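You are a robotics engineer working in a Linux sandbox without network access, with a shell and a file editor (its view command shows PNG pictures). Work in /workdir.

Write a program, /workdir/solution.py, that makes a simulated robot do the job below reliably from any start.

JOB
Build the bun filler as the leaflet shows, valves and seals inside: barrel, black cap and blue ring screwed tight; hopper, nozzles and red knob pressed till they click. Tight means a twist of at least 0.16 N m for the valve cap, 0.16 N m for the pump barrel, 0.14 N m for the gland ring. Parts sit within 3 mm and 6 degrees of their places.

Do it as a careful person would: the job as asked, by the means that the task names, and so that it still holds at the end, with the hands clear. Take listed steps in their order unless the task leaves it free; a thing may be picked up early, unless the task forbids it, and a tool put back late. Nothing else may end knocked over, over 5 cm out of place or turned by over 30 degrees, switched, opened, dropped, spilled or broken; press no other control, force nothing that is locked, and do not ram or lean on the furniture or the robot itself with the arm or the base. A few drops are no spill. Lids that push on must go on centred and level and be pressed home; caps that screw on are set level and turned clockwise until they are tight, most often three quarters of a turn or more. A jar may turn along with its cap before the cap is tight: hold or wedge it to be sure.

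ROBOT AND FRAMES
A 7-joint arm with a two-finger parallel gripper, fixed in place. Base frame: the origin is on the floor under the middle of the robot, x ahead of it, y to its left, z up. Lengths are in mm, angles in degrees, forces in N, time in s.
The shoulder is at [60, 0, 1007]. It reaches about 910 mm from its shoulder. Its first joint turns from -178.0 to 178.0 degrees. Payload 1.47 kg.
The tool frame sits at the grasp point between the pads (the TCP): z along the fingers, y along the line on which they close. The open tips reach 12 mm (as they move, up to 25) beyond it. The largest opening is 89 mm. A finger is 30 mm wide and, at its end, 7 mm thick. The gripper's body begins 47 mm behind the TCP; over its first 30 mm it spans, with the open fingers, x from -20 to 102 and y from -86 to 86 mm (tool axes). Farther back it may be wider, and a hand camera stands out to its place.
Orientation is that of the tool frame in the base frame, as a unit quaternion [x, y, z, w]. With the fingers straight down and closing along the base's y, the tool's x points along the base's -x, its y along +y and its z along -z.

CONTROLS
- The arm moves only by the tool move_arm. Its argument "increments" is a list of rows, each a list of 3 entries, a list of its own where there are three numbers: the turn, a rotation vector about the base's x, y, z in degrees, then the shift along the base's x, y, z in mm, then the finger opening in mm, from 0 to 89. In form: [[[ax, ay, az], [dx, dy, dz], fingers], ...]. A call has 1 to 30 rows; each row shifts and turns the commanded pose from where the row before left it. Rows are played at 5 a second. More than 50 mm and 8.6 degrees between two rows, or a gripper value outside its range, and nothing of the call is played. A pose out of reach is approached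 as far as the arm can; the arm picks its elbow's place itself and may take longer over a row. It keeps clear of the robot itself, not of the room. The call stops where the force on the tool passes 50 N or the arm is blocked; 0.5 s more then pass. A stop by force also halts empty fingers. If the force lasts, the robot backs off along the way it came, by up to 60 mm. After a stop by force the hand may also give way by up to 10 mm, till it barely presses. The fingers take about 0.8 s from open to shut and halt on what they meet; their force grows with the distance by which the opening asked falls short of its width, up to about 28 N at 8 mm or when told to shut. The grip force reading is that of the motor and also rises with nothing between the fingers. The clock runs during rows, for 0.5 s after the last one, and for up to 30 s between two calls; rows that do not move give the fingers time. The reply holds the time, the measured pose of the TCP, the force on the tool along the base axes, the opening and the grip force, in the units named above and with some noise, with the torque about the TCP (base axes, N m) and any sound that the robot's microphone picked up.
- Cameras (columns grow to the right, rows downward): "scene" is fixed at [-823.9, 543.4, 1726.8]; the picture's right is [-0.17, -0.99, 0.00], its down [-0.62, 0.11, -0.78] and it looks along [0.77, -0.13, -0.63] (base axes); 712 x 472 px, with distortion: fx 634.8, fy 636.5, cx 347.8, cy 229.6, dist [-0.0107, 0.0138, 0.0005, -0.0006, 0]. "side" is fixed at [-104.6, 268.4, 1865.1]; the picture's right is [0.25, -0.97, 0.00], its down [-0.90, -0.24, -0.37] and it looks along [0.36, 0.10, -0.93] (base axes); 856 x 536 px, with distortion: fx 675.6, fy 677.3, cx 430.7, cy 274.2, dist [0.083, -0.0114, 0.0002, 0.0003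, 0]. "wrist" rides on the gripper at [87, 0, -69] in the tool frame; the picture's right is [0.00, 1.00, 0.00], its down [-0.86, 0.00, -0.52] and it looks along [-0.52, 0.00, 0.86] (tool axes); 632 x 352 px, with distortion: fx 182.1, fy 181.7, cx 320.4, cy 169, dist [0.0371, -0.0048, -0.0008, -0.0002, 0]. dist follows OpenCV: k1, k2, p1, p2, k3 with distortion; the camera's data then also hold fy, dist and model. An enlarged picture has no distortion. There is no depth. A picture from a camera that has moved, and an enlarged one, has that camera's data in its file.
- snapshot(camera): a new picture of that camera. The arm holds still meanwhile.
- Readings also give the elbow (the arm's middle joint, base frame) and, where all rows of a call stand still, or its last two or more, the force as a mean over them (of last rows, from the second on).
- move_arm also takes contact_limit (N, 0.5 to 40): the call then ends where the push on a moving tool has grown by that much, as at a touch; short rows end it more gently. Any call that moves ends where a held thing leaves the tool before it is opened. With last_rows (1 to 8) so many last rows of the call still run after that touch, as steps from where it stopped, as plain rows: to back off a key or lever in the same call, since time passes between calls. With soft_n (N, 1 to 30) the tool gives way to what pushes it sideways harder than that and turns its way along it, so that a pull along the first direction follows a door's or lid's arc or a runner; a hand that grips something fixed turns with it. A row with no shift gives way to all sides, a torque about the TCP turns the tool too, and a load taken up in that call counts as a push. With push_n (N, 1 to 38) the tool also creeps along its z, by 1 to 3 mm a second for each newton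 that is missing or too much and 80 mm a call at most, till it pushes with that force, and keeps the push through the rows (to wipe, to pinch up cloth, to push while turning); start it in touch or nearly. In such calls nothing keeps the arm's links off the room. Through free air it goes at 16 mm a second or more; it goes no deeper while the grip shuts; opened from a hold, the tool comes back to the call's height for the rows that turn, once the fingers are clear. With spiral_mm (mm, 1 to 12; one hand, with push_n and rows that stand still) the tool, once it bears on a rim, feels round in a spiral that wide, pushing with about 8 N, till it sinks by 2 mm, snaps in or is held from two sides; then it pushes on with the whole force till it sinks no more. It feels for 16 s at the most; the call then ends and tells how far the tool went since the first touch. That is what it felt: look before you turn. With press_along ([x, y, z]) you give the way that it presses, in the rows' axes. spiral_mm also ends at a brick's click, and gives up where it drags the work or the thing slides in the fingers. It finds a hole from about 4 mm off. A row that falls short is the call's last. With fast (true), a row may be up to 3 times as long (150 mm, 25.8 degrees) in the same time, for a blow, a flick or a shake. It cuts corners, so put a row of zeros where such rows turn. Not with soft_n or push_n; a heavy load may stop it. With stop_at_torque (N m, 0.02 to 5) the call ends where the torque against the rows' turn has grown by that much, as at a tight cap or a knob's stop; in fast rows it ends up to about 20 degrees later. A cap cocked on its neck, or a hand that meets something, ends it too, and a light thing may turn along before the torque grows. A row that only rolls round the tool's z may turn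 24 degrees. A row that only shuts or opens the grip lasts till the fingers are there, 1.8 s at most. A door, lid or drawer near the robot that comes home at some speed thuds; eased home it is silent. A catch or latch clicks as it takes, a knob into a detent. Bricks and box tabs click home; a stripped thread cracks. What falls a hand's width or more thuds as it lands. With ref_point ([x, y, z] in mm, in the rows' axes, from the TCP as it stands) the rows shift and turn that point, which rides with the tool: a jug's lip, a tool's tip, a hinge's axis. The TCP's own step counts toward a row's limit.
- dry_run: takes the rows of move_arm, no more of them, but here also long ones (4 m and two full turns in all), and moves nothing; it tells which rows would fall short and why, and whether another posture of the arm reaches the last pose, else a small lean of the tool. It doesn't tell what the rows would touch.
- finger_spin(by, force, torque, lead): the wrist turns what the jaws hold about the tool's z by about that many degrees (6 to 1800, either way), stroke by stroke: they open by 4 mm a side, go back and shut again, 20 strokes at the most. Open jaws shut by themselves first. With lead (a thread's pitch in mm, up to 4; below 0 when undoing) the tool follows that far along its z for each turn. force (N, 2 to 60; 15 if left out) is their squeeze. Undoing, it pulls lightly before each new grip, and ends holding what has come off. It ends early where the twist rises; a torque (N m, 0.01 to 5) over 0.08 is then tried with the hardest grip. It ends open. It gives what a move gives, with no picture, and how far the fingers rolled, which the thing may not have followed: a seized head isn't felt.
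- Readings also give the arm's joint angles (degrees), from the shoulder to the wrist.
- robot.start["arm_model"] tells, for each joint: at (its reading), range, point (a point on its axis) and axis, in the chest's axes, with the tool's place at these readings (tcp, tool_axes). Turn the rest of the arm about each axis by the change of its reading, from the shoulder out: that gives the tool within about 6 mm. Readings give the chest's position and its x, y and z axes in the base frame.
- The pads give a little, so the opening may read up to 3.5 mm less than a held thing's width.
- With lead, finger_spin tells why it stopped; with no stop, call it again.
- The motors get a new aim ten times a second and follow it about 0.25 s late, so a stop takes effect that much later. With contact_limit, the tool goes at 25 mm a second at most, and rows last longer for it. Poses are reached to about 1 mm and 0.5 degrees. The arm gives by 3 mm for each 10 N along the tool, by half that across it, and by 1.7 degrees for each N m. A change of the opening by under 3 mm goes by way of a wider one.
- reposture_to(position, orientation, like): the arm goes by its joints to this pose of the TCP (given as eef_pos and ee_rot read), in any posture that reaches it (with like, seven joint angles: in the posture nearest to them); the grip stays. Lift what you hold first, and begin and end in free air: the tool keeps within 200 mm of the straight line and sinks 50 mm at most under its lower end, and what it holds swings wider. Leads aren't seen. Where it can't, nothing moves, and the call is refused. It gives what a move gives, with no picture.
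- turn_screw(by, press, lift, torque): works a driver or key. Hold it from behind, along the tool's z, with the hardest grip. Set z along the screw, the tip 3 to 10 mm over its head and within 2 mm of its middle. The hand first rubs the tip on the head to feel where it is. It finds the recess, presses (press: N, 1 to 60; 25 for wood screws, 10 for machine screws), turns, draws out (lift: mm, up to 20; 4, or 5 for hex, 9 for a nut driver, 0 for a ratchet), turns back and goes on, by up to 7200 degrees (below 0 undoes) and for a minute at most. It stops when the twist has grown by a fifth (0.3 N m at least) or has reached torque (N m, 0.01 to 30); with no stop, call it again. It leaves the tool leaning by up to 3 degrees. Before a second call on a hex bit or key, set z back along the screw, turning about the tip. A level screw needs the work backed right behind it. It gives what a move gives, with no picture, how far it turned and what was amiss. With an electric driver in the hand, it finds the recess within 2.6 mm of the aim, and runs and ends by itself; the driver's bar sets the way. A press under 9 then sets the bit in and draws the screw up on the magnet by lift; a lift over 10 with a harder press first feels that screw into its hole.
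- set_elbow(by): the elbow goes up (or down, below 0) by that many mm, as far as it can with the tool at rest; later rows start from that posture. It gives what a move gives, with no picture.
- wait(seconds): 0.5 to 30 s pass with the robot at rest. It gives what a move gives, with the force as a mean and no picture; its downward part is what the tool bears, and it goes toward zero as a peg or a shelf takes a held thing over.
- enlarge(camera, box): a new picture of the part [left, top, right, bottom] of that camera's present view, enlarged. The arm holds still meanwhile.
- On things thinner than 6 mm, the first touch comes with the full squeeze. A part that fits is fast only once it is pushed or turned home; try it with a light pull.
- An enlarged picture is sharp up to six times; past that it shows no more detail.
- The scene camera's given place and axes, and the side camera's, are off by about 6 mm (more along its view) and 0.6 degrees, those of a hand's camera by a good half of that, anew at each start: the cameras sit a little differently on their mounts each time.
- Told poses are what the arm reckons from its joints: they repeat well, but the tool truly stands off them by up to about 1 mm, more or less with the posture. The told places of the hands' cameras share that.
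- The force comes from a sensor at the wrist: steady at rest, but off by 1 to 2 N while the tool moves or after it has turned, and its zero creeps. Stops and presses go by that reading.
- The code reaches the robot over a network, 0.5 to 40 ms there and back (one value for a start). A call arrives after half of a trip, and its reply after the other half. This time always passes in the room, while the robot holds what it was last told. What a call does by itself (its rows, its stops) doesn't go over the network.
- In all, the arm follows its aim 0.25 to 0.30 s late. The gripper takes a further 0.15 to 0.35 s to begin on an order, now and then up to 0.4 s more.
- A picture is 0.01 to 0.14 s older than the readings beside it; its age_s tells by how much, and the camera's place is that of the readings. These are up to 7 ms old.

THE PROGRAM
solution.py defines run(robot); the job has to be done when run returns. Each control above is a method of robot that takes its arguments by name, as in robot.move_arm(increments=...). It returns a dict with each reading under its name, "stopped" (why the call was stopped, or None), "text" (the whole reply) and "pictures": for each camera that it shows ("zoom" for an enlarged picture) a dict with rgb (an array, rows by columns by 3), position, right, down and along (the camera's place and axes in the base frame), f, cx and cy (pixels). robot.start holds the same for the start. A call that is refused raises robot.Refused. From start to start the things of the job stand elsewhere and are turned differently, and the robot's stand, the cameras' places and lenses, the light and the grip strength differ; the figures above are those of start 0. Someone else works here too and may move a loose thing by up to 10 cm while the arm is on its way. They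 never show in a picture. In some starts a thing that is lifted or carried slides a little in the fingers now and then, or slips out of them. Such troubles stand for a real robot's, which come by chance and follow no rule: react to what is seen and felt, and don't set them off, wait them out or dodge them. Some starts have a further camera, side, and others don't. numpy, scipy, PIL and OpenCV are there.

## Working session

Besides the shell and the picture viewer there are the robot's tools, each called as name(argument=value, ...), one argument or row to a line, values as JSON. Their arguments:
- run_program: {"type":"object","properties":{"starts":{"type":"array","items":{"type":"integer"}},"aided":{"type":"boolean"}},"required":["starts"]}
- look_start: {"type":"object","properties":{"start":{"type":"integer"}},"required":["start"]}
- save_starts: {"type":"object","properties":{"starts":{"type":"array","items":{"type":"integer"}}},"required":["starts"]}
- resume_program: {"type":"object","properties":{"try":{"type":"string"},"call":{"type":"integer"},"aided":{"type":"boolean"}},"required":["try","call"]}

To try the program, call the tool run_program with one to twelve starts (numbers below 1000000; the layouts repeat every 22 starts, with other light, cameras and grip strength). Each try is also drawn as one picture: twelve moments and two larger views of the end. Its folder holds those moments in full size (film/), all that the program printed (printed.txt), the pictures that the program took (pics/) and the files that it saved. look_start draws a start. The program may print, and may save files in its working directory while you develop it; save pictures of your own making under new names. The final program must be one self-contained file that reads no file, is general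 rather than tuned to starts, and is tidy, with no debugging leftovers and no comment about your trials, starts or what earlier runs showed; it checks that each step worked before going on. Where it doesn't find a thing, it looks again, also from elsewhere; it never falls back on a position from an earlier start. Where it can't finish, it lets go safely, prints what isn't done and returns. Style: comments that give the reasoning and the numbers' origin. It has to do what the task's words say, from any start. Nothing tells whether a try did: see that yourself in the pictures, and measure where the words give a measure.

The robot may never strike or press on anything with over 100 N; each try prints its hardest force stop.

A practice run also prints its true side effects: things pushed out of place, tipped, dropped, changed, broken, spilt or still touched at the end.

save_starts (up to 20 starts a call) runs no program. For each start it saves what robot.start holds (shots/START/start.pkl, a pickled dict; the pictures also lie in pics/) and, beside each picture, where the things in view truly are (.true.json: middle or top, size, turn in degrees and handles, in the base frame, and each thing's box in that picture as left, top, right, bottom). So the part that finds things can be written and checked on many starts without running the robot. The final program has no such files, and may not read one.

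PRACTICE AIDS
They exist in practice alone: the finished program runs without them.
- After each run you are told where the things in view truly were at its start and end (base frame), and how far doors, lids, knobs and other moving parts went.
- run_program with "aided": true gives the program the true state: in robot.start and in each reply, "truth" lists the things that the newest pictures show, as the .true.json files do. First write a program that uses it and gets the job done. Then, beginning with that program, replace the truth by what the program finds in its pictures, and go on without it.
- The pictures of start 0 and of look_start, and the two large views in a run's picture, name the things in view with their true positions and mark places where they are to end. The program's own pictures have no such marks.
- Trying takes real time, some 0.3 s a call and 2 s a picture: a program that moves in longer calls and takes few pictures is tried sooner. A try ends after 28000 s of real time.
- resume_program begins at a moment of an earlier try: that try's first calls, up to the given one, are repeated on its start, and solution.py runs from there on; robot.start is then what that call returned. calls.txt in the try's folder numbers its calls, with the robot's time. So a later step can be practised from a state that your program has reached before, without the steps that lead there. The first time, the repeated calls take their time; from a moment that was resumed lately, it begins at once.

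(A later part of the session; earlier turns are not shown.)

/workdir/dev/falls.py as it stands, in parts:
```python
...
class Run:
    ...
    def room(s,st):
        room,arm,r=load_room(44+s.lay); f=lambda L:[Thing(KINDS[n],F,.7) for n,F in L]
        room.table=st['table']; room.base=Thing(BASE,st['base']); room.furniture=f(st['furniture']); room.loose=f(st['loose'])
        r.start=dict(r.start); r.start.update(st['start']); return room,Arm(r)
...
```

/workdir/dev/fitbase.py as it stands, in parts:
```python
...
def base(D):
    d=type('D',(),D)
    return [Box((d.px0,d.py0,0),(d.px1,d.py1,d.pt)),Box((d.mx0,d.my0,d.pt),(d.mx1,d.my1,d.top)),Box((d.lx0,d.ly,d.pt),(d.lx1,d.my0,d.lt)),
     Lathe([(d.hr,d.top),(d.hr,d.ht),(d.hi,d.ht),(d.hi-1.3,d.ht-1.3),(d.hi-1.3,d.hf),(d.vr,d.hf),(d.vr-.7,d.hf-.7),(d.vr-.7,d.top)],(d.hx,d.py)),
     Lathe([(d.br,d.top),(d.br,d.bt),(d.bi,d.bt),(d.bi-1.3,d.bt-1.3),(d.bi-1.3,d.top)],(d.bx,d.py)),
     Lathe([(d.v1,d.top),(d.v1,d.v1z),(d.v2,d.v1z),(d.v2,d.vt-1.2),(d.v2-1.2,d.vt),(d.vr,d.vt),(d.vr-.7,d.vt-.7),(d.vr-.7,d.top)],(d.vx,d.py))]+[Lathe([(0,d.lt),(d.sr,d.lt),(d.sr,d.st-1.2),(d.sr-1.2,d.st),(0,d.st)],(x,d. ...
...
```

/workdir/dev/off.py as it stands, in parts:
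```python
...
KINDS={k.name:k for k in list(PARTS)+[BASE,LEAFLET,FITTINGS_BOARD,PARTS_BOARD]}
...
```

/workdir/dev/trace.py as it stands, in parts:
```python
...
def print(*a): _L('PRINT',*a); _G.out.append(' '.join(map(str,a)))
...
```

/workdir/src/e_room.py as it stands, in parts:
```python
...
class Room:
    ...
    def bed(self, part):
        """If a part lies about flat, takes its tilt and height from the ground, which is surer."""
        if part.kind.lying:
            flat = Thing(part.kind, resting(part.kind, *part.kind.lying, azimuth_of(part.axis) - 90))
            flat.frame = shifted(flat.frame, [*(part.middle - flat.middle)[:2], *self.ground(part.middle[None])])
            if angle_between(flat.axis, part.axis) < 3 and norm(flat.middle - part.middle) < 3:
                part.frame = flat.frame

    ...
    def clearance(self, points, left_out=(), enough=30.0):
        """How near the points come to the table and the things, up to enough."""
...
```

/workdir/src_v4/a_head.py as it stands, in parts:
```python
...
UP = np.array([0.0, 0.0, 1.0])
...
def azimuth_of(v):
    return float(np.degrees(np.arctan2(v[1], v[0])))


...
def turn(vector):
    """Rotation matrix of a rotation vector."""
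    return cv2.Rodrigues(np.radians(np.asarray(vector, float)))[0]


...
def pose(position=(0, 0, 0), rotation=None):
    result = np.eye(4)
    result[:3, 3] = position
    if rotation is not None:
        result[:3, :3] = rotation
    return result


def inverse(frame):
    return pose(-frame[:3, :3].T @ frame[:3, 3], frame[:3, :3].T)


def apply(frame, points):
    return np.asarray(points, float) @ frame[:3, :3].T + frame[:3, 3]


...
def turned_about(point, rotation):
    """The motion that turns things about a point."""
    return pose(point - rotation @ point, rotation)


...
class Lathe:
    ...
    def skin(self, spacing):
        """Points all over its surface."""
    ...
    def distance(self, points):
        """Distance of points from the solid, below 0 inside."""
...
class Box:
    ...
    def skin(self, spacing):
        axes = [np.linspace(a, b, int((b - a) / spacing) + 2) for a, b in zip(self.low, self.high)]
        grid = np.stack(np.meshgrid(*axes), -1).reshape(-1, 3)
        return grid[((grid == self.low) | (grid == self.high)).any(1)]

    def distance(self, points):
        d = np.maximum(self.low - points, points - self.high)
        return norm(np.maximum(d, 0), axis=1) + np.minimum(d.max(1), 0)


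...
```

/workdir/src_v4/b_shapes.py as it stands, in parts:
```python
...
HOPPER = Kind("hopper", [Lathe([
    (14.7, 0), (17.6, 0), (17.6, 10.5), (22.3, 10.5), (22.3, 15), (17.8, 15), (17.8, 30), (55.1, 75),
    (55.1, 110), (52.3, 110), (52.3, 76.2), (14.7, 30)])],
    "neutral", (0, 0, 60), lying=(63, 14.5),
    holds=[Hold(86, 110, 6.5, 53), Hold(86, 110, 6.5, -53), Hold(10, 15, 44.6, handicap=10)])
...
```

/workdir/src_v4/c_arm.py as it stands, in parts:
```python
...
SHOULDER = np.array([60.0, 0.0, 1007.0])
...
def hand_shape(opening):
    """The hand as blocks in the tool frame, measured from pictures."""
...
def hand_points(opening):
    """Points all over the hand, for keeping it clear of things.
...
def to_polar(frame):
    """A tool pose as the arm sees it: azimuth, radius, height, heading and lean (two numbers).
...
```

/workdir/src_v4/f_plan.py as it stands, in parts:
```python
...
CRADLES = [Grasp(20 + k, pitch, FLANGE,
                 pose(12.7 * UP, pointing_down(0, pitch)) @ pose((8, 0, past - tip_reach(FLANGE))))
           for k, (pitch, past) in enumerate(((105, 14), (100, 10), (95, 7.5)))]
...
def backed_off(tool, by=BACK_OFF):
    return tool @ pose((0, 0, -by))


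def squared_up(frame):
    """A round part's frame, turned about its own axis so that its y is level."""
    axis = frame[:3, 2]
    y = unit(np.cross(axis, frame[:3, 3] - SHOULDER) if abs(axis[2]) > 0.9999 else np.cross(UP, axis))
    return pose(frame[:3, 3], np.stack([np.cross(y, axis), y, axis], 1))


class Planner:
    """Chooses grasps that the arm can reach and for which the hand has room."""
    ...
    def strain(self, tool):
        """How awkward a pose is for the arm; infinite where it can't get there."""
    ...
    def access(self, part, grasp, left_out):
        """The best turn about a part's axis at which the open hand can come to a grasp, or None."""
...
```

run_program(
  starts=[110,111,112,113,114,119,120,122,123,125,128,129],
  aided=false,
)

```text
start 110: the program ran to its end; ended at 1277 s after 832 calls; force stops 0; side effects: none; picture: runs/024_start110/film.png
truly, at the start (base frame, mm): bun filler base middle [334.0, 444.0, 776.0], turned -57.0 degrees; poppet valve middle [625.0, 156.0, 766.0], turned 89.0 degrees; sealing ring middle [-4.0, 577.0, 758.0], turned -49.0 degrees; poppet valve middle [387.0, 76.0, 758.0], turned -146.0 degrees; sealing ring middle [48.0, 516.0, 758.0], turned -49.0 degrees; pump piston middle [594.0, 242.0, 810.0], turned -43.0 degrees; hopper lid middle [127.0, 570.0, 764.0], turned -49.0 degrees; filling nozzle middle [579.0, -26.0, 747.0], turned 26.0 degrees; filling nozzle middle [270.0, 198.0, 777.0], turned -51.0 degrees; valve cap middle [611.0, 104.0, 763.0], turned 12.0 degrees; pump barrel middle [255.0, 265.0, 785.0], turned -64.0 degrees; gland ring middle [460.0, 67.0, 754.0], turned 33.0 degrees; plunger knob middle [648.0, 436.0, 753.0], turned 159.0 degrees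; custard hopper middle [-53.0, 708.0, 795.0], turned 56.0 degrees; bun filler leaflet middle [437.0, 636.0, 873.0], turned -45.0 degrees; grey fittings board middle [532.0, 190.0, 749.0], turned -43.0 degrees
truly, at the end (base frame, mm): bun filler base middle [334.0, 445.0, 776.0], turned -57.0 degrees; poppet valve middle [395.0, 382.0, 796.0], turned 123.0 degrees; sealing ring middle [359.0, 437.0, 781.0], turned -144.0 degrees; poppet valve middle [313.0, 509.0, 796.0], turned -97.0 degrees; sealing ring middle [313.0, 510.0, 799.0], turned -104.0 degrees; pump piston middle [359.0, 437.0, 846.0], turned -12.0 degrees; hopper lid middle [313.0, 508.0, 921.0], turned -68.0 degrees; filling nozzle middle [321.0, 396.0, 807.0], turned 108.0 degrees; filling nozzle middle [353.0, 349.0, 808.0], turned -48.0 degrees; valve cap middle [395.0, 381.0, 807.0], turned 55.0 degrees; pump barrel middle [359.0, 437.0, 829.0], turned -56.0 degrees; gland ring middle [359.0, 437.0, 872.0], turned 40.0 degrees; plunger knob middle [359.0, 437.0, 913.0], turned 133.0 degrees; custard hopper middle [313.0, 509.0, 857.0], turned 10.0 degrees; bun filler leaflet middle [437.0, 636.0, 873.0], turned -45.0 degrees; grey parts board middle [88.0, 623.0, 749.0], turned -49.0 degrees
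3 lines; The bun filler is built.

start 111: the program ran to its end; ended at 1187 s after 823 calls; force stops 0; side effects: none; picture: runs/024_start111/film.png
truly, at the start (base frame, mm): bun filler base middle [378.0, 426.0, 776.0], turned 121.0 degrees; poppet valve middle [563.0, 185.0, 766.0], turned 59.0 degrees; sealing ring middle [33.0, 555.0, 758.0], turned -48.0 degrees; poppet valve middle [721.0, 434.0, 758.0], turned -73.0 degrees; sealing ring middle [87.0, 495.0, 758.0], turned -48.0 degrees; pump piston middle [639.0, 283.0, 810.0], turned -43.0 degrees; hopper lid middle [165.0, 551.0, 764.0], turned -48.0 degrees; filling nozzle middle [703.0, 271.0, 785.0], turned 40.0 degrees; filling nozzle middle [517.0, 273.0, 785.0], turned -154.0 degrees; valve cap middle [458.0, 116.0, 755.0], turned 14.0 degrees; pump barrel middle [282.0, 302.0, 785.0], turned -52.0 degrees; gland ring middle [636.0, 39.0, 748.0], turned -89.0 degrees; plunger knob middle [572.0, 266.0, 760.0], turned 127.0 degrees; custard hopper middle [221.0, 835.0, 795.0], turned -72.0 degrees; grey parts board middle [124.0, 603.0, 749.0], turned -48.0 degrees; bun filler leaflet middle [549.0, 641.0, 873.0], turned -43.0 degrees
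truly, at the end (base frame, mm): bun filler base middle [377.0, 426.0, 776.0], turned 121.0 degrees; poppet valve middle [319.0, 491.0, 796.0], turned 99.0 degrees; sealing ring middle [353.0, 435.0, 781.0], turned -109.0 degrees; poppet valve middle [397.0, 361.0, 796.0], turned 71.0 degrees; sealing ring middle [397.0, 362.0, 799.0], turned -119.0 degrees; pump piston middle [353.0, 435.0, 846.0], turned -13.0 degrees; hopper lid middle [396.0, 362.0, 921.0], turned -79.0 degrees; filling nozzle middle [391.0, 474.0, 807.0], turned 71.0 degrees; filling nozzle middle [363.0, 523.0, 807.0], turned -126.0 degrees; valve cap middle [319.0, 491.0, 807.0], turned 42.0 degrees; pump barrel middle [353.0, 435.0, 829.0], turned -50.0 degrees; gland ring middle [353.0, 435.0, 872.0], turned -32.0 degrees; plunger knob middle [353.0, 435.0, 913.0], turned 159.0 degrees; custard hopper middle [397.0, 361.0, 857.0], turned -31.0 degrees; grey parts board middle [124.0, 603.0, 749.0], turned -48.0 degrees; bun filler leaflet middle [549.0, 641.0, 873.0], turned -43.0 degrees
3 lines; The bun filler is built.

start 112: the program ran to its end; ended at 1122 s after 753 calls; force stops 0; side effects: none; picture: runs/024_start112/film.png
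truly, at the start (base frame, mm): bun filler base middle [312.0, 417.0, 776.0], turned 48.0 degrees; poppet valve middle [726.0, 272.0, 766.0], turned 37.0 degrees; sealing ring middle [51.0, 593.0, 758.0], turned -49.0 degrees; poppet valve middle [506.0, 54.0, 758.0], turned 162.0 degrees; sealing ring middle [104.0, 532.0, 758.0], turned -49.0 degrees; pump piston middle [665.0, 274.0, 810.0], turned -42.0 degrees; hopper lid middle [203.0, 580.0, 764.0], turned -162.0 degrees; filling nozzle middle [424.0, 361.0, 777.0], turned -63.0 degrees; filling nozzle middle [542.0, 138.0, 785.0], turned -21.0 degrees; valve cap middle [549.0, 198.0, 763.0], turned -119.0 degrees; pump barrel middle [668.0, 114.0, 793.0], turned 174.0 degrees; gland ring middle [575.0, -6.0, 748.0], turned 101.0 degrees; plunger knob middle [521.0, 398.0, 753.0], turned -14.0 degrees; custard hopper middle [215.0, 791.0, 795.0], turned 134.0 degrees; grey parts board middle [143.0, 639.0, 749.0], turned -49.0 degrees
truly, at the end (base frame, mm): bun filler base middle [311.0, 417.0, 776.0], turned 48.0 degrees; poppet valve middle [356.0, 492.0, 796.0], turned 63.0 degrees; poppet valve middle [255.0, 380.0, 796.0], turned -144.0 degrees; sealing ring middle [254.0, 381.0, 799.0], turned -92.0 degrees; pump piston middle [312.0, 444.0, 846.0], turned -5.0 degrees; hopper lid middle [254.0, 379.0, 921.0], turned -175.0 degrees; filling nozzle middle [399.0, 459.0, 808.0], turned -54.0 degrees; filling nozzle middle [363.0, 418.0, 807.0], turned -43.0 degrees; valve cap middle [357.0, 492.0, 807.0], turned -81.0 degrees; pump barrel middle [312.0, 444.0, 829.0], turned -137.0 degrees; gland ring middle [312.0, 444.0, 872.0], turned 159.0 degrees; plunger knob middle [312.0, 444.0, 913.0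], turned 5.0 degrees; custard hopper middle [254.0, 380.0, 857.0], turned -121.0 degrees; grey fittings board middle [605.0, 220.0, 749.0], turned -42.0 degrees; bun filler leaflet middle [555.0, 631.0, 873.0], turned -46.0 degrees
1 lines; The bun filler is built.

start 113: the program ran to its end; ended at 1176 s after 791 calls; force stops 0; side effects: none; picture: runs/024_start113/film.png
truly, at the start (base frame, mm): bun filler base middle [433.0, 569.0, 776.0], turned -63.0 degrees; poppet valve middle [641.0, 101.0, 758.0], turned 127.0 degrees; sealing ring middle [107.0, 676.0, 758.0], turned -44.0 degrees; poppet valve middle [374.0, 433.0, 758.0], turned -16.0 degrees; sealing ring middle [164.0, 620.0, 758.0], turned -44.0 degrees; pump piston middle [666.0, 376.0, 810.0], turned -45.0 degrees; hopper lid middle [239.0, 680.0, 764.0], turned -44.0 degrees; filling nozzle middle [627.0, 416.0, 785.0], turned 154.0 degrees; filling nozzle middle [343.0, 407.0, 777.0], turned -7.0 degrees; valve cap middle [685.0, 453.0, 759.0], turned -101.0 degrees; pump barrel middle [569.0, 292.0, 793.0], turned 150.0 degrees; gland ring middle [500.0, 194.0, 748.0], turned 32.0 degrees; plunger knob middle [733.0, 198.0, 753.0], turned -72.0 degrees; custard hopper middle [246.0, 489.0, 795.0], turned 48.0 degrees; grey fittings board middle [603.0, 327.0, 749.0], turned -45.0 degrees
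truly, at the end (base frame, mm): bun filler base middle [433.0, 569.0, 776.0], turned -63.0 degrees; poppet valve middle [488.0, 500.0, 796.0], turned 168.0 degrees; sealing ring middle [458.0, 559.0, 781.0], turned -82.0 degrees; poppet valve middle [418.0, 635.0, 796.0], turned -14.0 degrees; sealing ring middle [417.0, 635.0, 799.0], turned -52.0 degrees; pump piston middle [457.0, 559.0, 846.0], turned -22.0 degrees; hopper lid middle [417.0, 635.0, 921.0], turned -59.0 degrees; filling nozzle middle [442.0, 472.0, 807.0], turned 171.0 degrees; filling nozzle middle [416.0, 521.0, 808.0], turned -155.0 degrees; valve cap middle [487.0, 500.0, 807.0], turned -106.0 degrees; pump barrel middle [457.0, 559.0, 829.0], turned 175.0 degrees; gland ring middle [457.0, 559.0, 872.0], turned 58.0 degrees; plunger knob middle [457.0, 559.0, 913.0], turned -34.0 degrees; custard hopper middle [417.0, 635.0, 857.0], turned 80.0 degrees; grey fittings board middle [603.0, 327.0, 749.0], turned -45.0 degrees
1 lines; The bun filler is built.

start 114: the program ran to its end; ended at 1199 s after 808 calls; force stops 0; side effects: none; picture: runs/024_start114/film.png
truly, at the start (base frame, mm): bun filler base middle [438.0, 506.0, 776.0], turned -40.0 degrees; poppet valve middle [622.0, 315.0, 766.0], turned 29.0 degrees; sealing ring middle [88.0, 588.0, 758.0], turned -41.0 degrees; poppet valve middle [759.0, 264.0, 766.0], turned -36.0 degrees; sealing ring middle [148.0, 535.0, 758.0], turned -41.0 degrees; pump piston middle [666.0, 305.0, 810.0], turned -45.0 degrees; hopper lid middle [219.0, 600.0, 764.0], turned -41.0 degrees; filling nozzle middle [454.0, 224.0, 785.0], turned 35.0 degrees; filling nozzle middle [392.0, 376.0, 777.0], turned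 138.0 degrees; valve cap middle [616.0, 155.0, 763.0], turned 124.0 degrees; pump barrel middle [317.0, 423.0, 785.0], turned -136.0 degrees; gland ring middle [721.0, 99.0, 748.0], turned -129.0 degrees; plunger knob middle [626.0, 382.0, 760.0], turned -46.0 degrees; custard hopper middle [241.0, 802.0, 795.0], turned -10.0 degrees; grey fittings board middle [603.0, 256.0, 749.0], turned -45.0 degrees
truly, at the end (base frame, mm): bun filler base middle [438.0, 506.0, 776.0], turned -40.0 degrees; poppet valve middle [398.0, 561.0, 796.0], turned 92.0 degrees; sealing ring middle [465.0, 506.0, 781.0], turned -105.0 degrees; poppet valve middle [515.0, 464.0, 796.0], turned -11.0 degrees; sealing ring middle [399.0, 561.0, 799.0], turned -108.0 degrees; pump piston middle [464.0, 506.0, 846.0], turned -23.0 degrees; hopper lid middle [399.0, 561.0, 921.0], turned -61.0 degrees; filling nozzle middle [483.0, 420.0, 808.0], turned 74.0 degrees; filling nozzle middle [441.0, 456.0, 807.0], turned 30.0 degrees; valve cap middle [515.0, 464.0, 807.0], turned 157.0 degrees; pump barrel middle [464.0, 506.0, 829.0], turned -144.0 degrees; gland ring middle [464.0, 506.0, 872.0], turned -85.0 degrees; plunger knob middle [464.0, 506.0, 913.0], turned -29.0 degrees; custard hopper middle [398.0, 562.0, 857.0], turned -27.0 degrees; grey fittings board middle [603.0, 256.0, 749.0], turned -45.0 degrees
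3 lines; The bun filler is built.

start 119: the program ran to its end; ended at 1227 s after 815 calls; force stops 0; side effects: none; picture: runs/024_start119/film.png
truly, at the start (base frame, mm): bun filler base middle [404.0, 397.0, 776.0], turned -45.0 degrees; poppet valve middle [613.0, -26.0, 758.0], turned -147.0 degrees; sealing ring middle [70.0, 542.0, 758.0], turned -39.0 degrees; poppet valve middle [455.0, 477.0, 758.0], turned -179.0 degrees; sealing ring middle [132.0, 491.0, 758.0], turned -39.0 degrees; pump piston middle [666.0, 235.0, 810.0], turned -45.0 degrees; hopper lid middle [194.0, 405.0, 761.0], turned 139.0 degrees; filling nozzle middle [679.0, 185.0, 785.0], turned -124.0 degrees; filling nozzle middle [506.0, 41.0, 777.0], turned 100.0 degrees; valve cap middle [559.0, 381.0, 755.0], turned -11.0 degrees; pump barrel middle [556.0, 254.0, 793.0], turned 26.0 degrees; gland ring middle [449.0, 129.0, 753.0], turned 65.0 degrees; plunger knob middle [747.0, 13.0, 753.0], turned -157.0 degrees; custard hopper middle [158.0, 640.0, 803.0], turned 137.0 degrees; grey parts board middle [152.0, 603.0, 749.0], turned -39.0 degrees
truly, at the end (base frame, mm): bun filler base middle [404.0, 397.0, 776.0], turned -45.0 degrees; poppet valve middle [477.0, 348.0, 796.0], turned -103.0 degrees; sealing ring middle [430.0, 395.0, 781.0], turned -148.0 degrees; poppet valve middle [370.0, 456.0, 796.0], turned -169.0 degrees; sealing ring middle [369.0, 456.0, 799.0], turned -103.0 degrees; pump piston middle [431.0, 395.0, 846.0], turned -19.0 degrees; hopper lid middle [370.0, 455.0, 921.0], turned 138.0 degrees; filling nozzle middle [441.0, 308.0, 807.0], turned -72.0 degrees; filling nozzle middle [402.0, 346.0, 808.0], turned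 5.0 degrees; valve cap middle [477.0, 348.0, 807.0], turned 25.0 degrees; pump barrel middle [430.0, 395.0, 829.0], turned 45.0 degrees; gland ring middle [430.0, 395.0, 872.0], turned 66.0 degrees; plunger knob middle [431.0, 395.0, 913.0], turned -107.0 degrees; custard hopper middle [370.0, 456.0, 857.0], turned 121.0 degrees; bun filler leaflet middle [618.0, 535.0, 873.0], turned -44.0 degrees; grey fittings board middle [602.0, 185.0, 749.0], turned -45.0 degrees
2 lines; The bun filler is built.

start 120: the program ran to its end; ended at 1195 s after 807 calls; force stops 0; side effects: none; picture: runs/024_start120/film.png
truly, at the start (base frame, mm): bun filler base middle [349.0, 464.0, 776.0], turned 144.0 degrees; poppet valve middle [622.0, 97.0, 747.0], turned 52.0 degrees; sealing ring middle [40.0, 575.0, 758.0], turned -44.0 degrees; poppet valve middle [500.0, 487.0, 758.0], turned -96.0 degrees; sealing ring middle [97.0, 519.0, 758.0], turned -44.0 degrees; pump piston middle [595.0, 305.0, 810.0], turned -45.0 degrees; hopper lid middle [171.0, 580.0, 764.0], turned -44.0 degrees; filling nozzle middle [470.0, 363.0, 785.0], turned -108.0 degrees; filling nozzle middle [377.0, 251.0, 785.0], turned 20.0 degrees; valve cap middle [294.0, 339.0, 755.0], turned 12.0 degrees; pump barrel middle [212.0, 364.0, 785.0], turned -115.0 degrees; gland ring middle [512.0, 45.0, 748.0], turned -5.0 degrees; plunger knob middle [700.0, 194.0, 753.0], turned -59.0 degrees; custard hopper middle [92.0, 729.0, 803.0], turned -160.0 degrees; grey fittings board middle [532.0, 256.0, 749.0], turned -45.0 degrees
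truly, at the end (base frame, mm): bun filler base middle [348.0, 464.0, 776.0], turned 144.0 degrees; poppet valve middle [392.0, 412.0, 796.0], turned -95.0 degrees; sealing ring middle [322.0, 462.0, 781.0], turned -104.0 degrees; poppet valve middle [269.0, 502.0, 796.0], turned -77.0 degrees; sealing ring middle [391.0, 413.0, 799.0], turned -118.0 degrees; pump piston middle [322.0, 463.0, 846.0], turned -14.0 degrees; hopper lid middle [391.0, 411.0, 921.0], turned -72.0 degrees; filling nozzle middle [343.0, 515.0, 807.0], turned -28.0 degrees; filling nozzle middle [297.0, 546.0, 807.0], turned 58.0 degrees; valve cap middle [269.0, 501.0, 807.0], turned 47.0 degrees; pump barrel middle [322.0, 462.0, 829.0], turned -122.0 degrees; gland ring middle [322.0, 462.0, 872.0], turned 14.0 degrees; plunger knob middle [322.0, 463.0, 913.0], turned 25.0 degrees; custard hopper middle [392.0, 412.0, 857.0], turned -165.0 degrees; grey parts board middle [127.0, 630.0, 749.0], turned -44.0 degrees
1 lines; The bun filler is built.

start 122: the program ran to its end; ended at 1068 s after 657 calls; force stops 0; side effects: none; picture: runs/024_start122/film.png
truly, at the start (base frame, mm): bun filler base middle [381.0, 385.0, 776.0], turned 140.0 degrees; poppet valve middle [694.0, 117.0, 766.0], turned -80.0 degrees; sealing ring middle [71.0, 560.0, 758.0], turned -41.0 degrees; poppet valve middle [340.0, 260.0, 758.0], turned -114.0 degrees; sealing ring middle [131.0, 507.0, 758.0], turned -41.0 degrees; pump piston middle [666.0, 235.0, 810.0], turned -45.0 degrees; hopper lid middle [216.0, 623.0, 764.0], turned -23.0 degrees; filling nozzle middle [716.0, 150.0, 785.0], turned 125.0 degrees; filling nozzle middle [600.0, 303.0, 785.0], turned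 55.0 degrees; valve cap middle [625.0, 120.0, 763.0], turned 1.0 degrees; pump barrel middle [581.0, 440.0, 760.0], turned 4.0 degrees; gland ring middle [681.0, -21.0, 748.0], turned 129.0 degrees; plunger knob middle [515.0, 70.0, 757.0], turned 102.0 degrees; custard hopper middle [58.0, 774.0, 780.0], turned 119.0 degrees; grey fittings board middle [602.0, 185.0, 749.0], turned -45.0 degrees; bun filler leaflet middle [655.0, 584.0, 873.0], turned -46.0 degrees
truly, at the end (base frame, mm): bun filler base middle [380.0, 385.0, 776.0], turned 140.0 degrees; poppet valve middle [304.0, 428.0, 796.0], turned -40.0 degrees; sealing ring middle [353.0, 385.0, 781.0], turned -111.0 degrees; poppet valve middle [420.0, 330.0, 796.0], turned -114.0 degrees; sealing ring middle [419.0, 329.0, 799.0], turned -124.0 degrees; pump piston middle [353.0, 385.0, 847.0], turned -10.0 degrees; hopper lid middle [216.0, 623.0, 764.0], turned -23.0 degrees; filling nozzle middle [716.0, 150.0, 785.0], turned 125.0 degrees; filling nozzle middle [600.0, 303.0, 785.0], turned 55.0 degrees; valve cap middle [304.0, 427.0, 807.0], turned 50.0 degrees; pump barrel middle [354.0, 385.0, 829.0], turned -143.0 degrees; gland ring middle [354.0, 385.0, 872.0], turned -171.0 degrees; plunger knob middle [354.0, 385.0, 913.0], turned -74.0 degrees; custard hopper middle [386.0, 601.0, 795.0], turned 152.0 degrees; grey parts board middle [156.0, 618.0, 749.0], turned -41.0 degrees
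3 lines; Not done: hopper, lid, first nozzle, second nozzle.

start 123: the program ran to its end; ended at 1301 s after 853 calls; force stops 0; side effects: none; picture: runs/024_start123/film.png
truly, at the start (base frame, mm): bun filler base middle [408.0, 446.0, 776.0], turned 53.0 degrees; poppet valve middle [653.0, 100.0, 758.0], turned 119.0 degrees; sealing ring middle [99.0, 619.0, 758.0], turned -32.0 degrees; poppet valve middle [578.0, 463.0, 766.0], turned -121.0 degrees; sealing ring middle [167.0, 576.0, 758.0], turned -32.0 degrees; pump piston middle [631.0, 341.0, 810.0], turned -45.0 degrees; hopper lid middle [272.0, 682.0, 764.0], turned -36.0 degrees; filling nozzle middle [379.0, 210.0, 746.0], turned -42.0 degrees; filling nozzle middle [673.0, 302.0, 785.0], turned -67.0 degrees; valve cap middle [541.0, 93.0, 755.0], turned -36.0 degrees; pump barrel middle [653.0, 220.0, 793.0], turned -166.0 degrees; gland ring middle [576.0, 295.0, 756.0], turned -48.0 degrees; plunger knob middle [580.0, 154.0, 760.0], turned -110.0 degrees; custard hopper middle [110.0, 766.0, 803.0], turned -69.0 degrees
truly, at the end (base frame, mm): bun filler base middle [408.0, 447.0, 776.0], turned 53.0 degrees; poppet valve middle [445.0, 526.0, 796.0], turned 163.0 degrees; sealing ring middle [355.0, 404.0, 799.0], turned -105.0 degrees; poppet valve middle [354.0, 404.0, 796.0], turned -114.0 degrees; sealing ring middle [406.0, 473.0, 781.0], turned -38.0 degrees; pump piston middle [406.0, 473.0, 846.0], turned -23.0 degrees; hopper lid middle [354.0, 403.0, 921.0], turned -55.0 degrees; filling nozzle middle [491.0, 496.0, 808.0], turned -140.0 degrees; filling nozzle middle [457.0, 451.0, 807.0], turned -106.0 degrees; valve cap middle [446.0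, 526.0, 807.0], turned 8.0 degrees; pump barrel middle [406.0, 473.0, 829.0], turned -133.0 degrees; gland ring middle [406.0, 473.0, 872.0], turned -23.0 degrees; plunger knob middle [406.0, 473.0, 913.0], turned -72.0 degrees; custard hopper middle [354.0, 404.0, 857.0], turned 133.0 degrees; grey fittings board middle [567.0, 291.0, 749.0], turned -45.0 degrees
3 lines; The bun filler is built.

start 125: the program ran to its end; ended at 1313 s after 870 calls; force stops 0; side effects: none; picture: runs/024_start125/film.png
truly, at the start (base frame, mm): bun filler base middle [371.0, 434.0, 776.0], turned -54.0 degrees; poppet valve middle [232.0, 388.0, 758.0], turned 117.0 degrees; sealing ring middle [47.0, 583.0, 758.0], turned -52.0 degrees; poppet valve middle [459.0, 233.0, 766.0], turned -22.0 degrees; sealing ring middle [96.0, 519.0, 758.0], turned -52.0 degrees; pump piston middle [631.0, 270.0, 810.0], turned -45.0 degrees; hopper lid middle [193.0, 601.0, 764.0], turned -99.0 degrees; filling nozzle middle [589.0, 111.0, 785.0], turned 130.0 degrees; filling nozzle middle [672.0, 60.0, 747.0], turned -153.0 degrees; valve cap middle [488.0, 511.0, 755.0], turned 9.0 degrees; pump barrel middle [393.0, 176.0, 785.0], turned -118.0 degrees; gland ring middle [579.0, 207.0, 756.0], turned 8.0 degrees; plunger knob middle [593.0, 422.0, 753.0], turned -51.0 degrees; custard hopper middle [-12.0, 665.0, 803.0], turned 121.0 degrees; grey parts board middle [141.0, 624.0, 749.0], turned -52.0 degrees
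truly, at the end (base frame, mm): bun filler base middle [371.0, 434.0, 776.0], turned -54.0 degrees; poppet valve middle [346.0, 497.0, 796.0], turned 116.0 degrees; sealing ring middle [395.0, 428.0, 781.0], turned -111.0 degrees; poppet valve middle [435.0, 374.0, 796.0], turned -9.0 degrees; sealing ring middle [346.0, 497.0, 799.0], turned -101.0 degrees; pump piston middle [396.0, 428.0, 846.0], turned -19.0 degrees; hopper lid middle [346.0, 496.0, 921.0], turned -116.0 degrees; filling nozzle middle [393.0, 339.0, 807.0], turned 174.0 degrees; filling nozzle middle [360.0, 384.0, 807.0], turned -166.0 degrees; valve cap middle [435.0, 374.0, 807.0], turned -25.0 degrees; pump barrel middle [396.0, 428.0, 829.0], turned -95.0 degrees; gland ring middle [396.0, 428.0, 872.0], turned 31.0 degrees; plunger knob middle [396.0, 428.0, 913.0], turned -41.0 degrees; custard hopper middle [346.0, 497.0, 857.0], turned 94.0 degrees; bun filler leaflet middle [589.0, 633.0, 873.0], turned -46.0 degrees; grey parts board middle [141.0, 624.0, 749.0], turned -52.0 degrees
3 lines; The bun filler is built.

start 128: the program ran to its end; ended at 1184 s after 799 calls; force stops 0; side effects: none; picture: runs/024_start128/film.png
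truly, at the start (base frame, mm): bun filler base middle [456.0, 428.0, 776.0], turned -47.0 degrees; poppet valve middle [663.0, 72.0, 766.0], turned -64.0 degrees; sealing ring middle [141.0, 561.0, 758.0], turned -50.0 degrees; poppet valve middle [271.0, 398.0, 758.0], turned 29.0 degrees; sealing ring middle [193.0, 500.0, 758.0], turned -50.0 degrees; pump piston middle [693.0, 255.0, 810.0], turned -43.0 degrees; hopper lid middle [99.0, 656.0, 764.0], turned -138.0 degrees; filling nozzle middle [296.0, 427.0, 777.0], turned -128.0 degrees; filling nozzle middle [541.0, 60.0, 777.0], turned -142.0 degrees; valve cap middle [356.0, 367.0, 755.0], turned -54.0 degrees; pump barrel middle [544.0, 520.0, 785.0], turned 175.0 degrees; gland ring middle [384.0, 298.0, 748.0], turned 145.0 degrees; plunger knob middle [652.0, 378.0, 757.0], turned 78.0 degrees; custard hopper middle [293.0, 777.0, 795.0], turned -102.0 degrees; grey parts board middle [233.0, 607.0, 749.0], turned -50.0 degrees
truly, at the end (base frame, mm): bun filler base middle [456.0, 428.0, 776.0], turned -47.0 degrees; poppet valve middle [528.0, 377.0, 796.0], turned -32.0 degrees; sealing ring middle [424.0, 488.0, 799.0], turned -82.0 degrees; poppet valve middle [423.0, 487.0, 796.0], turned 18.0 degrees; sealing ring middle [482.0, 426.0, 781.0], turned -81.0 degrees; pump piston middle [482.0, 425.0, 846.0], turned -20.0 degrees; hopper lid middle [422.0, 487.0, 921.0], turned -172.0 degrees; filling nozzle middle [452.0, 378.0, 808.0], turned 34.0 degrees; filling nozzle middle [491.0, 337.0, 807.0], turned -90.0 degrees; valve cap middle [527.0, 377.0, 807.0], turned -76.0 degrees; pump barrel middle [482.0, 425.0, 829.0], turned 173.0 degrees; gland ring middle [482.0, 425.0, 872.0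], turned 148.0 degrees; plunger knob middle [482.0, 425.0, 913.0], turned 76.0 degrees; custard hopper middle [423.0, 488.0, 857.0], turned -143.0 degrees; grey parts board middle [233.0, 607.0, 749.0], turned -50.0 degrees; grey fittings board middle [631.0, 203.0, 749.0], turned -43.0 degrees
1 lines; The bun filler is built.

start 129: the program ran to its end; ended at 1205 s after 842 calls; force stops 0; side effects: none; picture: runs/024_start129/film.png
truly, at the start (base frame, mm): bun filler base middle [469.0, 395.0, 776.0], turned -48.0 degrees; poppet valve middle [629.0, 368.0, 758.0], turned 131.0 degrees; sealing ring middle [168.0, 511.0, 758.0], turned -45.0 degrees; poppet valve middle [516.0, 177.0, 766.0], turned 101.0 degrees; sealing ring middle [224.0, 455.0, 758.0], turned -45.0 degrees; pump piston middle [724.0, 206.0, 810.0], turned -43.0 degrees; hopper lid middle [299.0, 514.0, 764.0], turned -45.0 degrees; filling nozzle middle [553.0, 1.0, 777.0], turned 35.0 degrees; filling nozzle middle [630.0, 177.0, 785.0], turned -111.0 degrees; valve cap middle [710.0, -71.0, 755.0], turned 21.0 degrees; pump barrel middle [769.0, 149.0, 793.0], turned 153.0 degrees; gland ring middle [758.0, 64.0, 755.0], turned -160.0 degrees; plunger knob middle [383.0, 242.0, 753.0], turned -81.0 degrees; custard hopper middle [207.0, 691.0, 803.0], turned 164.0 degrees; grey fittings board middle [662.0, 155.0, 749.0], turned -43.0 degrees
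truly, at the end (base frame, mm): bun filler base middle [469.0, 395.0, 776.0], turned -48.0 degrees; poppet valve middle [437.0, 455.0, 796.0], turned 175.0 degrees; sealing ring middle [438.0, 456.0, 799.0], turned -108.0 degrees; poppet valve middle [540.0, 343.0, 796.0], turned 115.0 degrees; sealing ring middle [495.0, 391.0, 781.0], turned -123.0 degrees; pump piston middle [495.0, 392.0, 846.0], turned -17.0 degrees; hopper lid middle [436.0, 454.0, 921.0], turned -60.0 degrees; filling nozzle middle [502.0, 304.0, 808.0], turned 99.0 degrees; filling nozzle middle [465.0, 345.0, 807.0], turned 153.0 degrees; valve cap middle [539.0, 343.0, 807.0], turned 63.0 degrees; pump barrel middle [495.0, 391.0, 829.0], turned -177.0 degrees; gland ring middle [495.0, 391.0, 872.0], turned -121.0 degrees; plunger knob middle [495.0, 392.0, 913.0], turned -76.0 degrees; custard hopper middle [437.0, 455.0, 857.0], turned 137.0 degrees; bun filler leaflet middle [632.0, 591.0, 873.0], turned -54.0 degrees; grey parts board middle [256.0, 564.0, 749.0], turned -45.0 degrees
2 lines; The bun filler is built.
```

```bash
cd /workdir; ./S 024 14; ./Q 024_start122 0 9999 | sed -n '/STEP 9/,$p'
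```

```text
## 024_start110 done 13 832 calls 1277.0s END real 2285 cpu 210 rss 403
   335 !! heard: thud stopped in row 9: the held thing left the tool; the com | 335 At the barrel: the arm stopped on its way (stopped in row 9: the held thing left the tool; the commanded pose  | 346 The barrel isn't where it was; looking for it. | 704 aside p60
## 024_start111 done 13 823 calls 1186.8s END real 2105 cpu 188 rss 414
   518 At the red knob: the red knob has been moved. | 526 The red knob isn't where it was; looking for it. | 585 aside p50
## 024_start112 done 13 753 calls 1121.6s END real 1946 cpu 164 rss 409
   
## 024_start113 done 13 791 calls 1175.9s END real 1991 cpu 168 rss 349
   184 aside p30
## 024_start114 done 13 808 calls 1198.6s END real 2096 cpu 178 rss 374
   334 !! heard: thud stopped in row 8: the held thing left the tool; the com | 334 At the barrel: the arm stopped on its way (stopped in row 8: the held thing left the tool; the commanded pose  | 345 The barrel isn't where it was; looking for it.
## 024_start119 done 13 815 calls 1227.3s END real 2144 cpu 178 rss 413
   157 The outlet valve stopped 20 mm short. | 460 aside p-6
## 024_start120 done 13 807 calls 1194.7s END real 1961 cpu 139 rss 384
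   85 aside p60
## 024_start122 done 9 657 calls 1068.2s END real 1873 cpu 151 rss 389
   320 aside p90 | 350 aside p60 | 626 aside p95 | 646 aside None | 646 The hand can't get at the hopper. | 654 aside None | 654 The hand can't get at the hopper. | 657 Not done: hopper,lid,first nozzle,second nozzle.
## 024_start123 done 13 853 calls 1301.0s END real 2232 cpu 222 rss 369
   570 At the hopper: the arm stopped on its way (stopped in row 8: the held thing left the tool; the commanded pose  | 581 The hopper isn't where it was; looking for it. | 670 !! heard: pop | 745 aside p110 | 774 aside p-40
## 024_start125 done 13 870 calls 1312.6s END real 2345 cpu 239 rss 365
   534 At the red knob: the red knob has been moved. | 542 The red knob isn't where it was; looking for it. | 706 aside p110 | 734 aside p-40
## 024_start128 done 13 799 calls 1183.7s END real 2056 cpu 181 rss 340
   315 aside p3 | 601 slid [-7.9,1.1,-3.4] | 604 slid [-8.3,1.3,-3.3]
## 024_start129 done 13 842 calls 1205.5s END real 2065 cpu 163 rss 393
   160 The outlet valve stopped 20 mm short. | 336 aside p3 | 497 aside p12
618 ==== STEP 9 hopper
626 fit#88 inspect hopper score 0.63 foot [80.9,732.1,754.8] tilt 62.7 
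626 > to_seat None cpu 1.7
626 > aside p95 w45 tilt 63 g[-16.5,0,19.3] c22 take [89,741,778,31,16,-28] o61 c0.7 put [65,676,779,-112,-33,3] o61 c1.5 cpu 2.2
636 . move_a 28 cont=6 [349.8,611.3,868.4] F [0.5,-0.5,-2] w 42.4 27.6 !! stopped in row 17: the force on the tool changed by as much as was asked; the commanded pose now
646 fit#90 inspect hopper score 0.09 foot [349.2,621.4,843.2] tilt 60.3 
646 fit#91 inspect hopper score 0.13 foot [350.8,622.1,863.6] tilt 77.9 
646 > find_parts ('hopper',[([385,601,795],180,0.67)]) cpu 0.5
646 fit#92 inspect hopper score 0.54 foot [385.4,601.6,849.1] tilt 179.8 
646 > to_seat None cpu 0.1
646 > aside None cpu 1
646 > aside None cpu 2.3
646 PRINT The hand can't get at the hopper.
654 fit#93 inspect hopper score 0.55 foot [385.4,602,849.3] tilt 179.8 
654 > to_seat None cpu 0.1
654 > aside None cpu 1
654 > aside None cpu 0.8
654 PRINT The hand can't get at the hopper.
657 PRINT Not done: hopper,lid,first nozzle,second nozzle.
```

```bash
cd /workdir && ./L 024_start122 626 646; ls runs/024_start122/pics | tail -22 | head -14
```

```text
626   fit#88 inspect hopper pics [145,147] score 0.63 moved [0.0,-0.1,0.6] foot [80.9,732.1,754.8] tilt 62.7 
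626  > to_seat None cpu 1.7
626  > aside p95 w45 tilt 63 g[-16.5,0.0,19.3] c22.0 take [89.0,741.0,778.0,31.0,16.0,-28.0] o61 c0.7 put [65.0,676.0,779.0,-112.0,-33.0,3.0] o61 c1.5 cpu 2.2
628 m 7 [88.7,719.3,916.4] F [-1.2,-1.5,1.8] w 60.8 0.0
629 m 23 cont=6 [88.5,719.8,815.6] F [0.1,-0.3,-0.1] w 60.8 0.0
630   fit#89 take hopper pics [149] score 0.56 moved [0.1,0.1,0.8] foot [81.0,732.1,755.3] tilt 63.0 
631 m 12 cont=6 [76.5,740.1,778.5] F [-0.1,0.1,0.1] w 60.8 0.1
632 m 2 [76.2,739.9,778.5] F [0.6,-0.4,-0.2] w 43.5 28.4
633 m 6 cont=10 [76.2,739.7,803.7] F [-0.1,0.0,-2.3] w 43.5 28.3
635 m 28 [348.5,611.4,938.6] F [1.1,1.4,-2.4] w 42.4 28.1
636 m 28 cont=6 [349.8,611.3,868.4] F [0.5,-0.5,-2.0] w 42.4 27.6 !! TOUCH
637 m 2 [349.4,611.7,868.9] F [-0.2,0.3,-0.1] w 61.1 0.0
638 m 7 [327.8,623.9,906.3] F [-0.1,0.3,-0.1] w 61.1 0.0
640 m 18 [268.7,602.7,1045.0] F [0.1,-0.1,-1.5] w 61.1 0.1
644 m 7 [454.7,501.2,1044.0] F [0.1,-0.1,-1.5] w 61.1 0.0
646   fit#90 inspect hopper pics [150,152] score 0.09 moved [-0.2,-0.1,-0.1] foot [349.2,621.4,843.2] tilt 60.3 
646   fit#91 inspect hopper pics [150,152] score 0.13 moved [5.6,3.2,-0.6] foot [350.8,622.1,863.6] tilt 77.9 
646  > find_parts ('hopper',[([385.0,601.0,795.0],180,0.67)])
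646   fit#92 inspect hopper pics [150,152] score 0.54 moved [-0.0,0.1,-0.4] foot [385.4,601.6,849.1] tilt 179.8 
646  > to_seat None
646  > aside None cpu 1.0
646  > aside None cpu 2.3
646 PRINT The hand can't get at the hopper.
669_zoom.json
669_zoom.png
670_zoom.json
670_zoom.png
674_zoom.json
674_zoom.png
685_zoom.json
685_zoom.png
686_zoom.json
686_zoom.png
689_zoom.json
689_zoom.png
690_zoom.json
690_zoom.png
```

View /workdir/runs/024_start122/film.png

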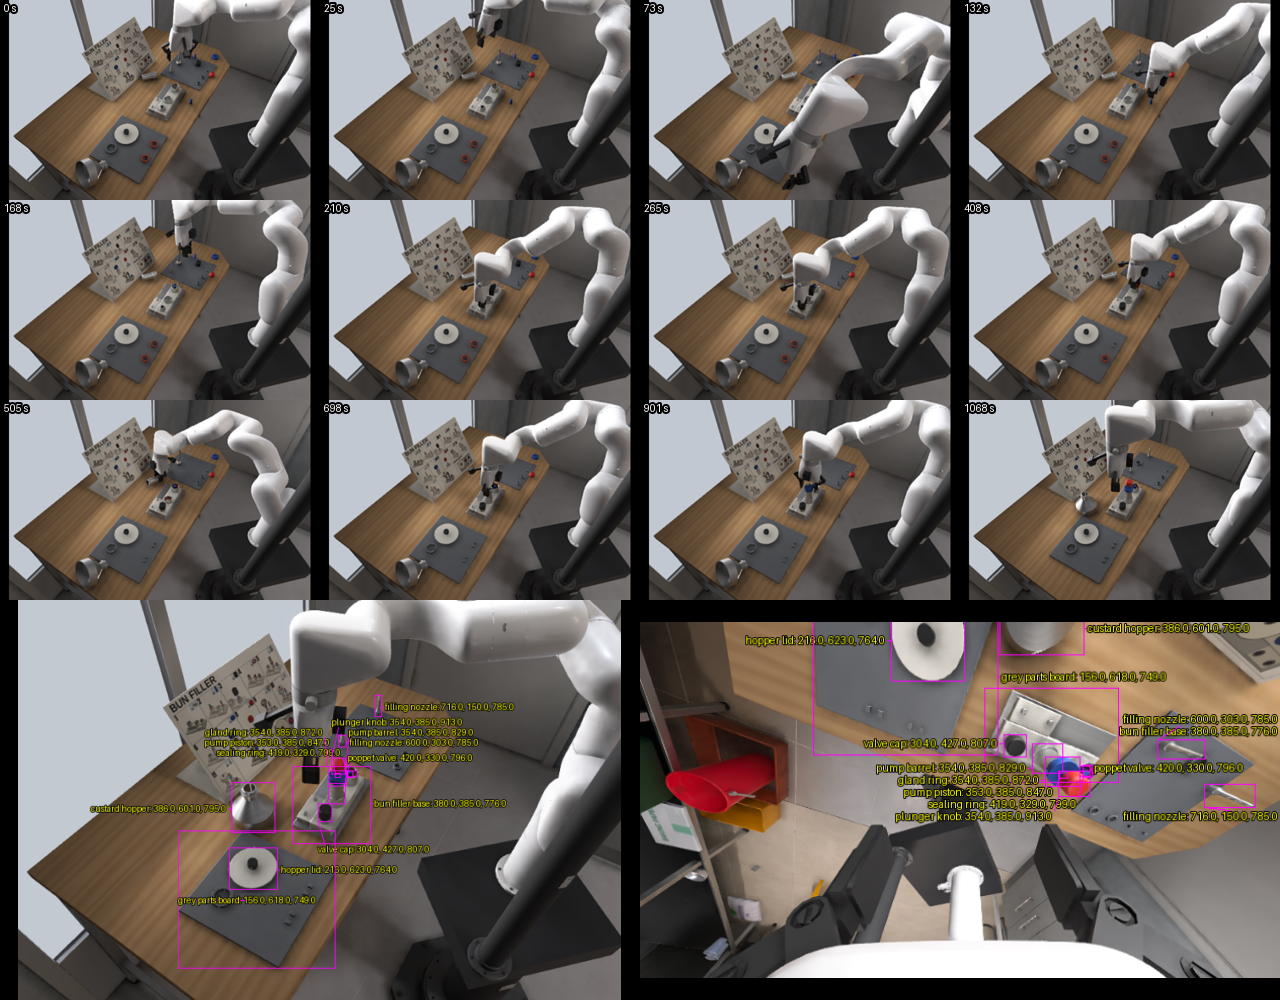

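```bash
cd /workdir && grep -H "aside p[0-9]* w45" runs/0*/log.txt | cut -c1-230; for r in $(grep -l "aside p\(95\|100\|105\) w45" runs/0*/log.txt); do n=$(grep -m1 "aside p\(95\|100\|105\) w45" $r | awk '{print $1}'); d=$(basename $(dirname $r)); echo $d; ./L $d $((n+6)) $((n+14)) | cut -c1-150; done
```

```text
runs/023_start99/log.txt: 725 1114.3  > aside p100 w45 tilt 63 g[-14.6, 0.0, 18.3] c21.0 take [64.0, 620.0, 784.0, -24.0, -22.0, -25.0] o61 c1.3 put [67.0, 640.0, 785.0, -112.0, -38.0, 5.0] o61 c1.6 cpu 2.6
runs/024_start122/log.txt: 626 1012.6  > aside p95 w45 tilt 63 g[-16.5, 0.0, 19.3] c22.0 take [89.0, 741.0, 778.0, 31.0, 16.0, -28.0] o61 c0.7 put [65.0, 676.0, 779.0, -112.0, -33.0, 3.0] o61 c1.5 cpu 2.2
023_start99
731 m 2 [331.8,556.9,783.4] F [-0.6,-0.6,0.1] w 43.7 28.3
732 m 6 cont=10 [331.8,556.9,808.8] F [-0.1,0.3,-2.7] w 43.7 27.8
734 m 17 [308.0,590.4,936.1] F [-0.2,0.5,-2.6] w 43.7 28.0
735 m 26 cont=6 [308.2,590.7,819.4] F [-0.3,0.2,-2.8] w 43.7 28.1
736   fit#107 check_hold hopper pics [183] score 0.59 moved [0.8,-0.8,-0.1] foot [304.3,598.7,798.7] tilt 62.7 ERR [0.3,0.4,0.6] true tilt 63
736  > check_hold in hand [1.3,-0.2,0.5] axis [0.1,0.3,-0.3]
737 m 9 cont=6 [307.0,590.2,788.7] F [-0.1,0.0,-2.5] w 43.7 27.5
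738 m 1 [307.1,590.2,787.9] F [-0.1,0.1,-2.8] w 43.7 27.8
739 m 1 [307.7,591.4,786.7] F [0.1,0.2,-2.4] w 43.7 27.7
024_start122
632 m 2 [76.2,739.9,778.5] F [0.6,-0.4,-0.2] w 43.5 28.4
633 m 6 cont=10 [76.2,739.7,803.7] F [-0.1,0.0,-2.3] w 43.5 28.3
635 m 28 [348.5,611.4,938.6] F [1.1,1.4,-2.4] w 42.4 28.1
636 m 28 cont=6 [349.8,611.3,868.4] F [0.5,-0.5,-2.0] w 42.4 27.6 !! TOUCH
637 m 2 [349.4,611.7,868.9] F [-0.2,0.3,-0.1] w 61.1 0.0
638 m 7 [327.8,623.9,906.3] F [-0.1,0.3,-0.1] w 61.1 0.0
640 m 18 [268.7,602.7,1045.0] F [0.1,-0.1,-1.5] w 61.1 0.1
```

```bash
cd /workdir && ./Q 019_start78 0 9999 | sed -n '/STEP 9/,/STEP 10/p'; ls -d runs/*start{12,34,56}; cat > /tmp/t.py <<'EOF'
__name__='x'; exec(open('/workdir/dev/falls.py').read())
R=Run('024_start122'); room,arm=R.room(R.ST[9]); room.base.kind=KINDS['base9']
h=[t for t in room.loose if t.kind is HOPPER][0]; room.bed(h); pl=Planner(arm,room)
print(h.middle,h.axis,azimuth_of(h.middle-SHOULDER),azimuth_of(h.axis))
for g in CRADLES:
    a=pl.access(h,g,[h]); print(g.pitch,a and (to_polar(a.tool).round(),a.cost))
    for roll in range(0,360,10):
        t=squared_up(h.frame)@pose(rotation=turn(roll*UP))@g.frame
        if abs(t[2,1])<.1 and t[2,2]<0: print('   ',to_polar(t).round(),room.clearance(apply(t,hand_points(45)),[h]),pl.strain(t),pl.strain(backed_off(t)))
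    # how far into the pads does the cone go as it swings
    pad=hand_shape(44.6)[0]; sk=HOPPER.solids[0].skin(.7); sk=sk[sk[:,2]>20]
    print('   pen',[round(pad.distance(apply(inverse(g.frame)@turned_about(12.7*UP,turn([0,a,0])),sk)).min(),1) for a in (10,0,-10,-20,-30,-40,-50,-60,-70)])
EOF
python /tmp/t.py
```

```text
613 ==== STEP 9 hopper
621 fit#90 inspect hopper score 0.58 foot [82,731.7,754.5] tilt 62.6 ERR [-0.5,-0.9,0.6] true tilt 63
621 > to_seat None cpu 1.2
621 > aside p95 g[-16.5,0,19.3] c22 take [89,740,778,31,16,-27] o61 c0.7 put [65,676,778,-112,-33,3] o61 c1.5 cpu 1.4
650 fit#93 inspect hopper score 0.62 foot [344.7,620.8,754.6] tilt 62.8 ERR [-0.3,-0.7,0.6] true tilt 63
650 > to_seat p0 g[0,-53,110.7] c0 take [56,698,805,74,61,-17] o22 c0.8 put [36,491,918,6,0,0] o22 c0.1 cpu 1.5
683 . move_a 1 [455.1,290.9,912.8] F [3.4,1.5,1.3] w 5.6 27.4 !! heard: snap
696 fit#100 inspect hopper score 0.73 foot [420,329.7,801.4] tilt 0.2 ERR [-0.4,-0.5,0.2] true tilt 0
696 DONE 9 [0.8,0.2,0.2]
696 ==== STEP 10 lid
runs/008_start34
runs/010_start56
runs/016_start12
runs/018_start12
[ 56.81807741 774.77004776 779.46947749] [-0.43858151  0.77558938  0.4539905 ] 90.23530815464795 119.48735991476616
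105 None
    [ 89. 742. 773.  31.  21. -36.] 3.0281166306246323 0.6201837159532266 0.6325754037739311
   pen [np.float64(-1.7), np.float64(-1.2), np.float64(-0.6), np.float64(-0.6), np.float64(-1.2), np.float64(-2.6), np.float64(-3.5), np.float64(-3.5), np.float64(-3.5)]
100 None
    [ 89. 741. 776.  31.  19. -32.] 2.426075366059361 0.5295699037630688 0.5375836251732405
   pen [np.float64(-1.2), np.float64(-0.8), np.float64(-0.4), np.float64(-0.8), np.float64(-1.8), np.float64(-3.5), np.float64(-3.5), np.float64(-3.5), np.float64(-3.5)]
95 (array([ 89., 741., 778.,  31.,  16., -28.]), np.float64(0.7426878912276162))
    [ 89. 741. 778.  31.  16. -28.] 3.82869179290401 0.44375380316877494 0.44834754005276634
   pen [np.float64(-0.8), np.float64(-0.6), np.float64(-0.6), np.float64(-1.2), np.float64(-2.6), np.float64(-3.5), np.float64(-3.5), np.float64(-3.5), np.float64(-3.5)]
```

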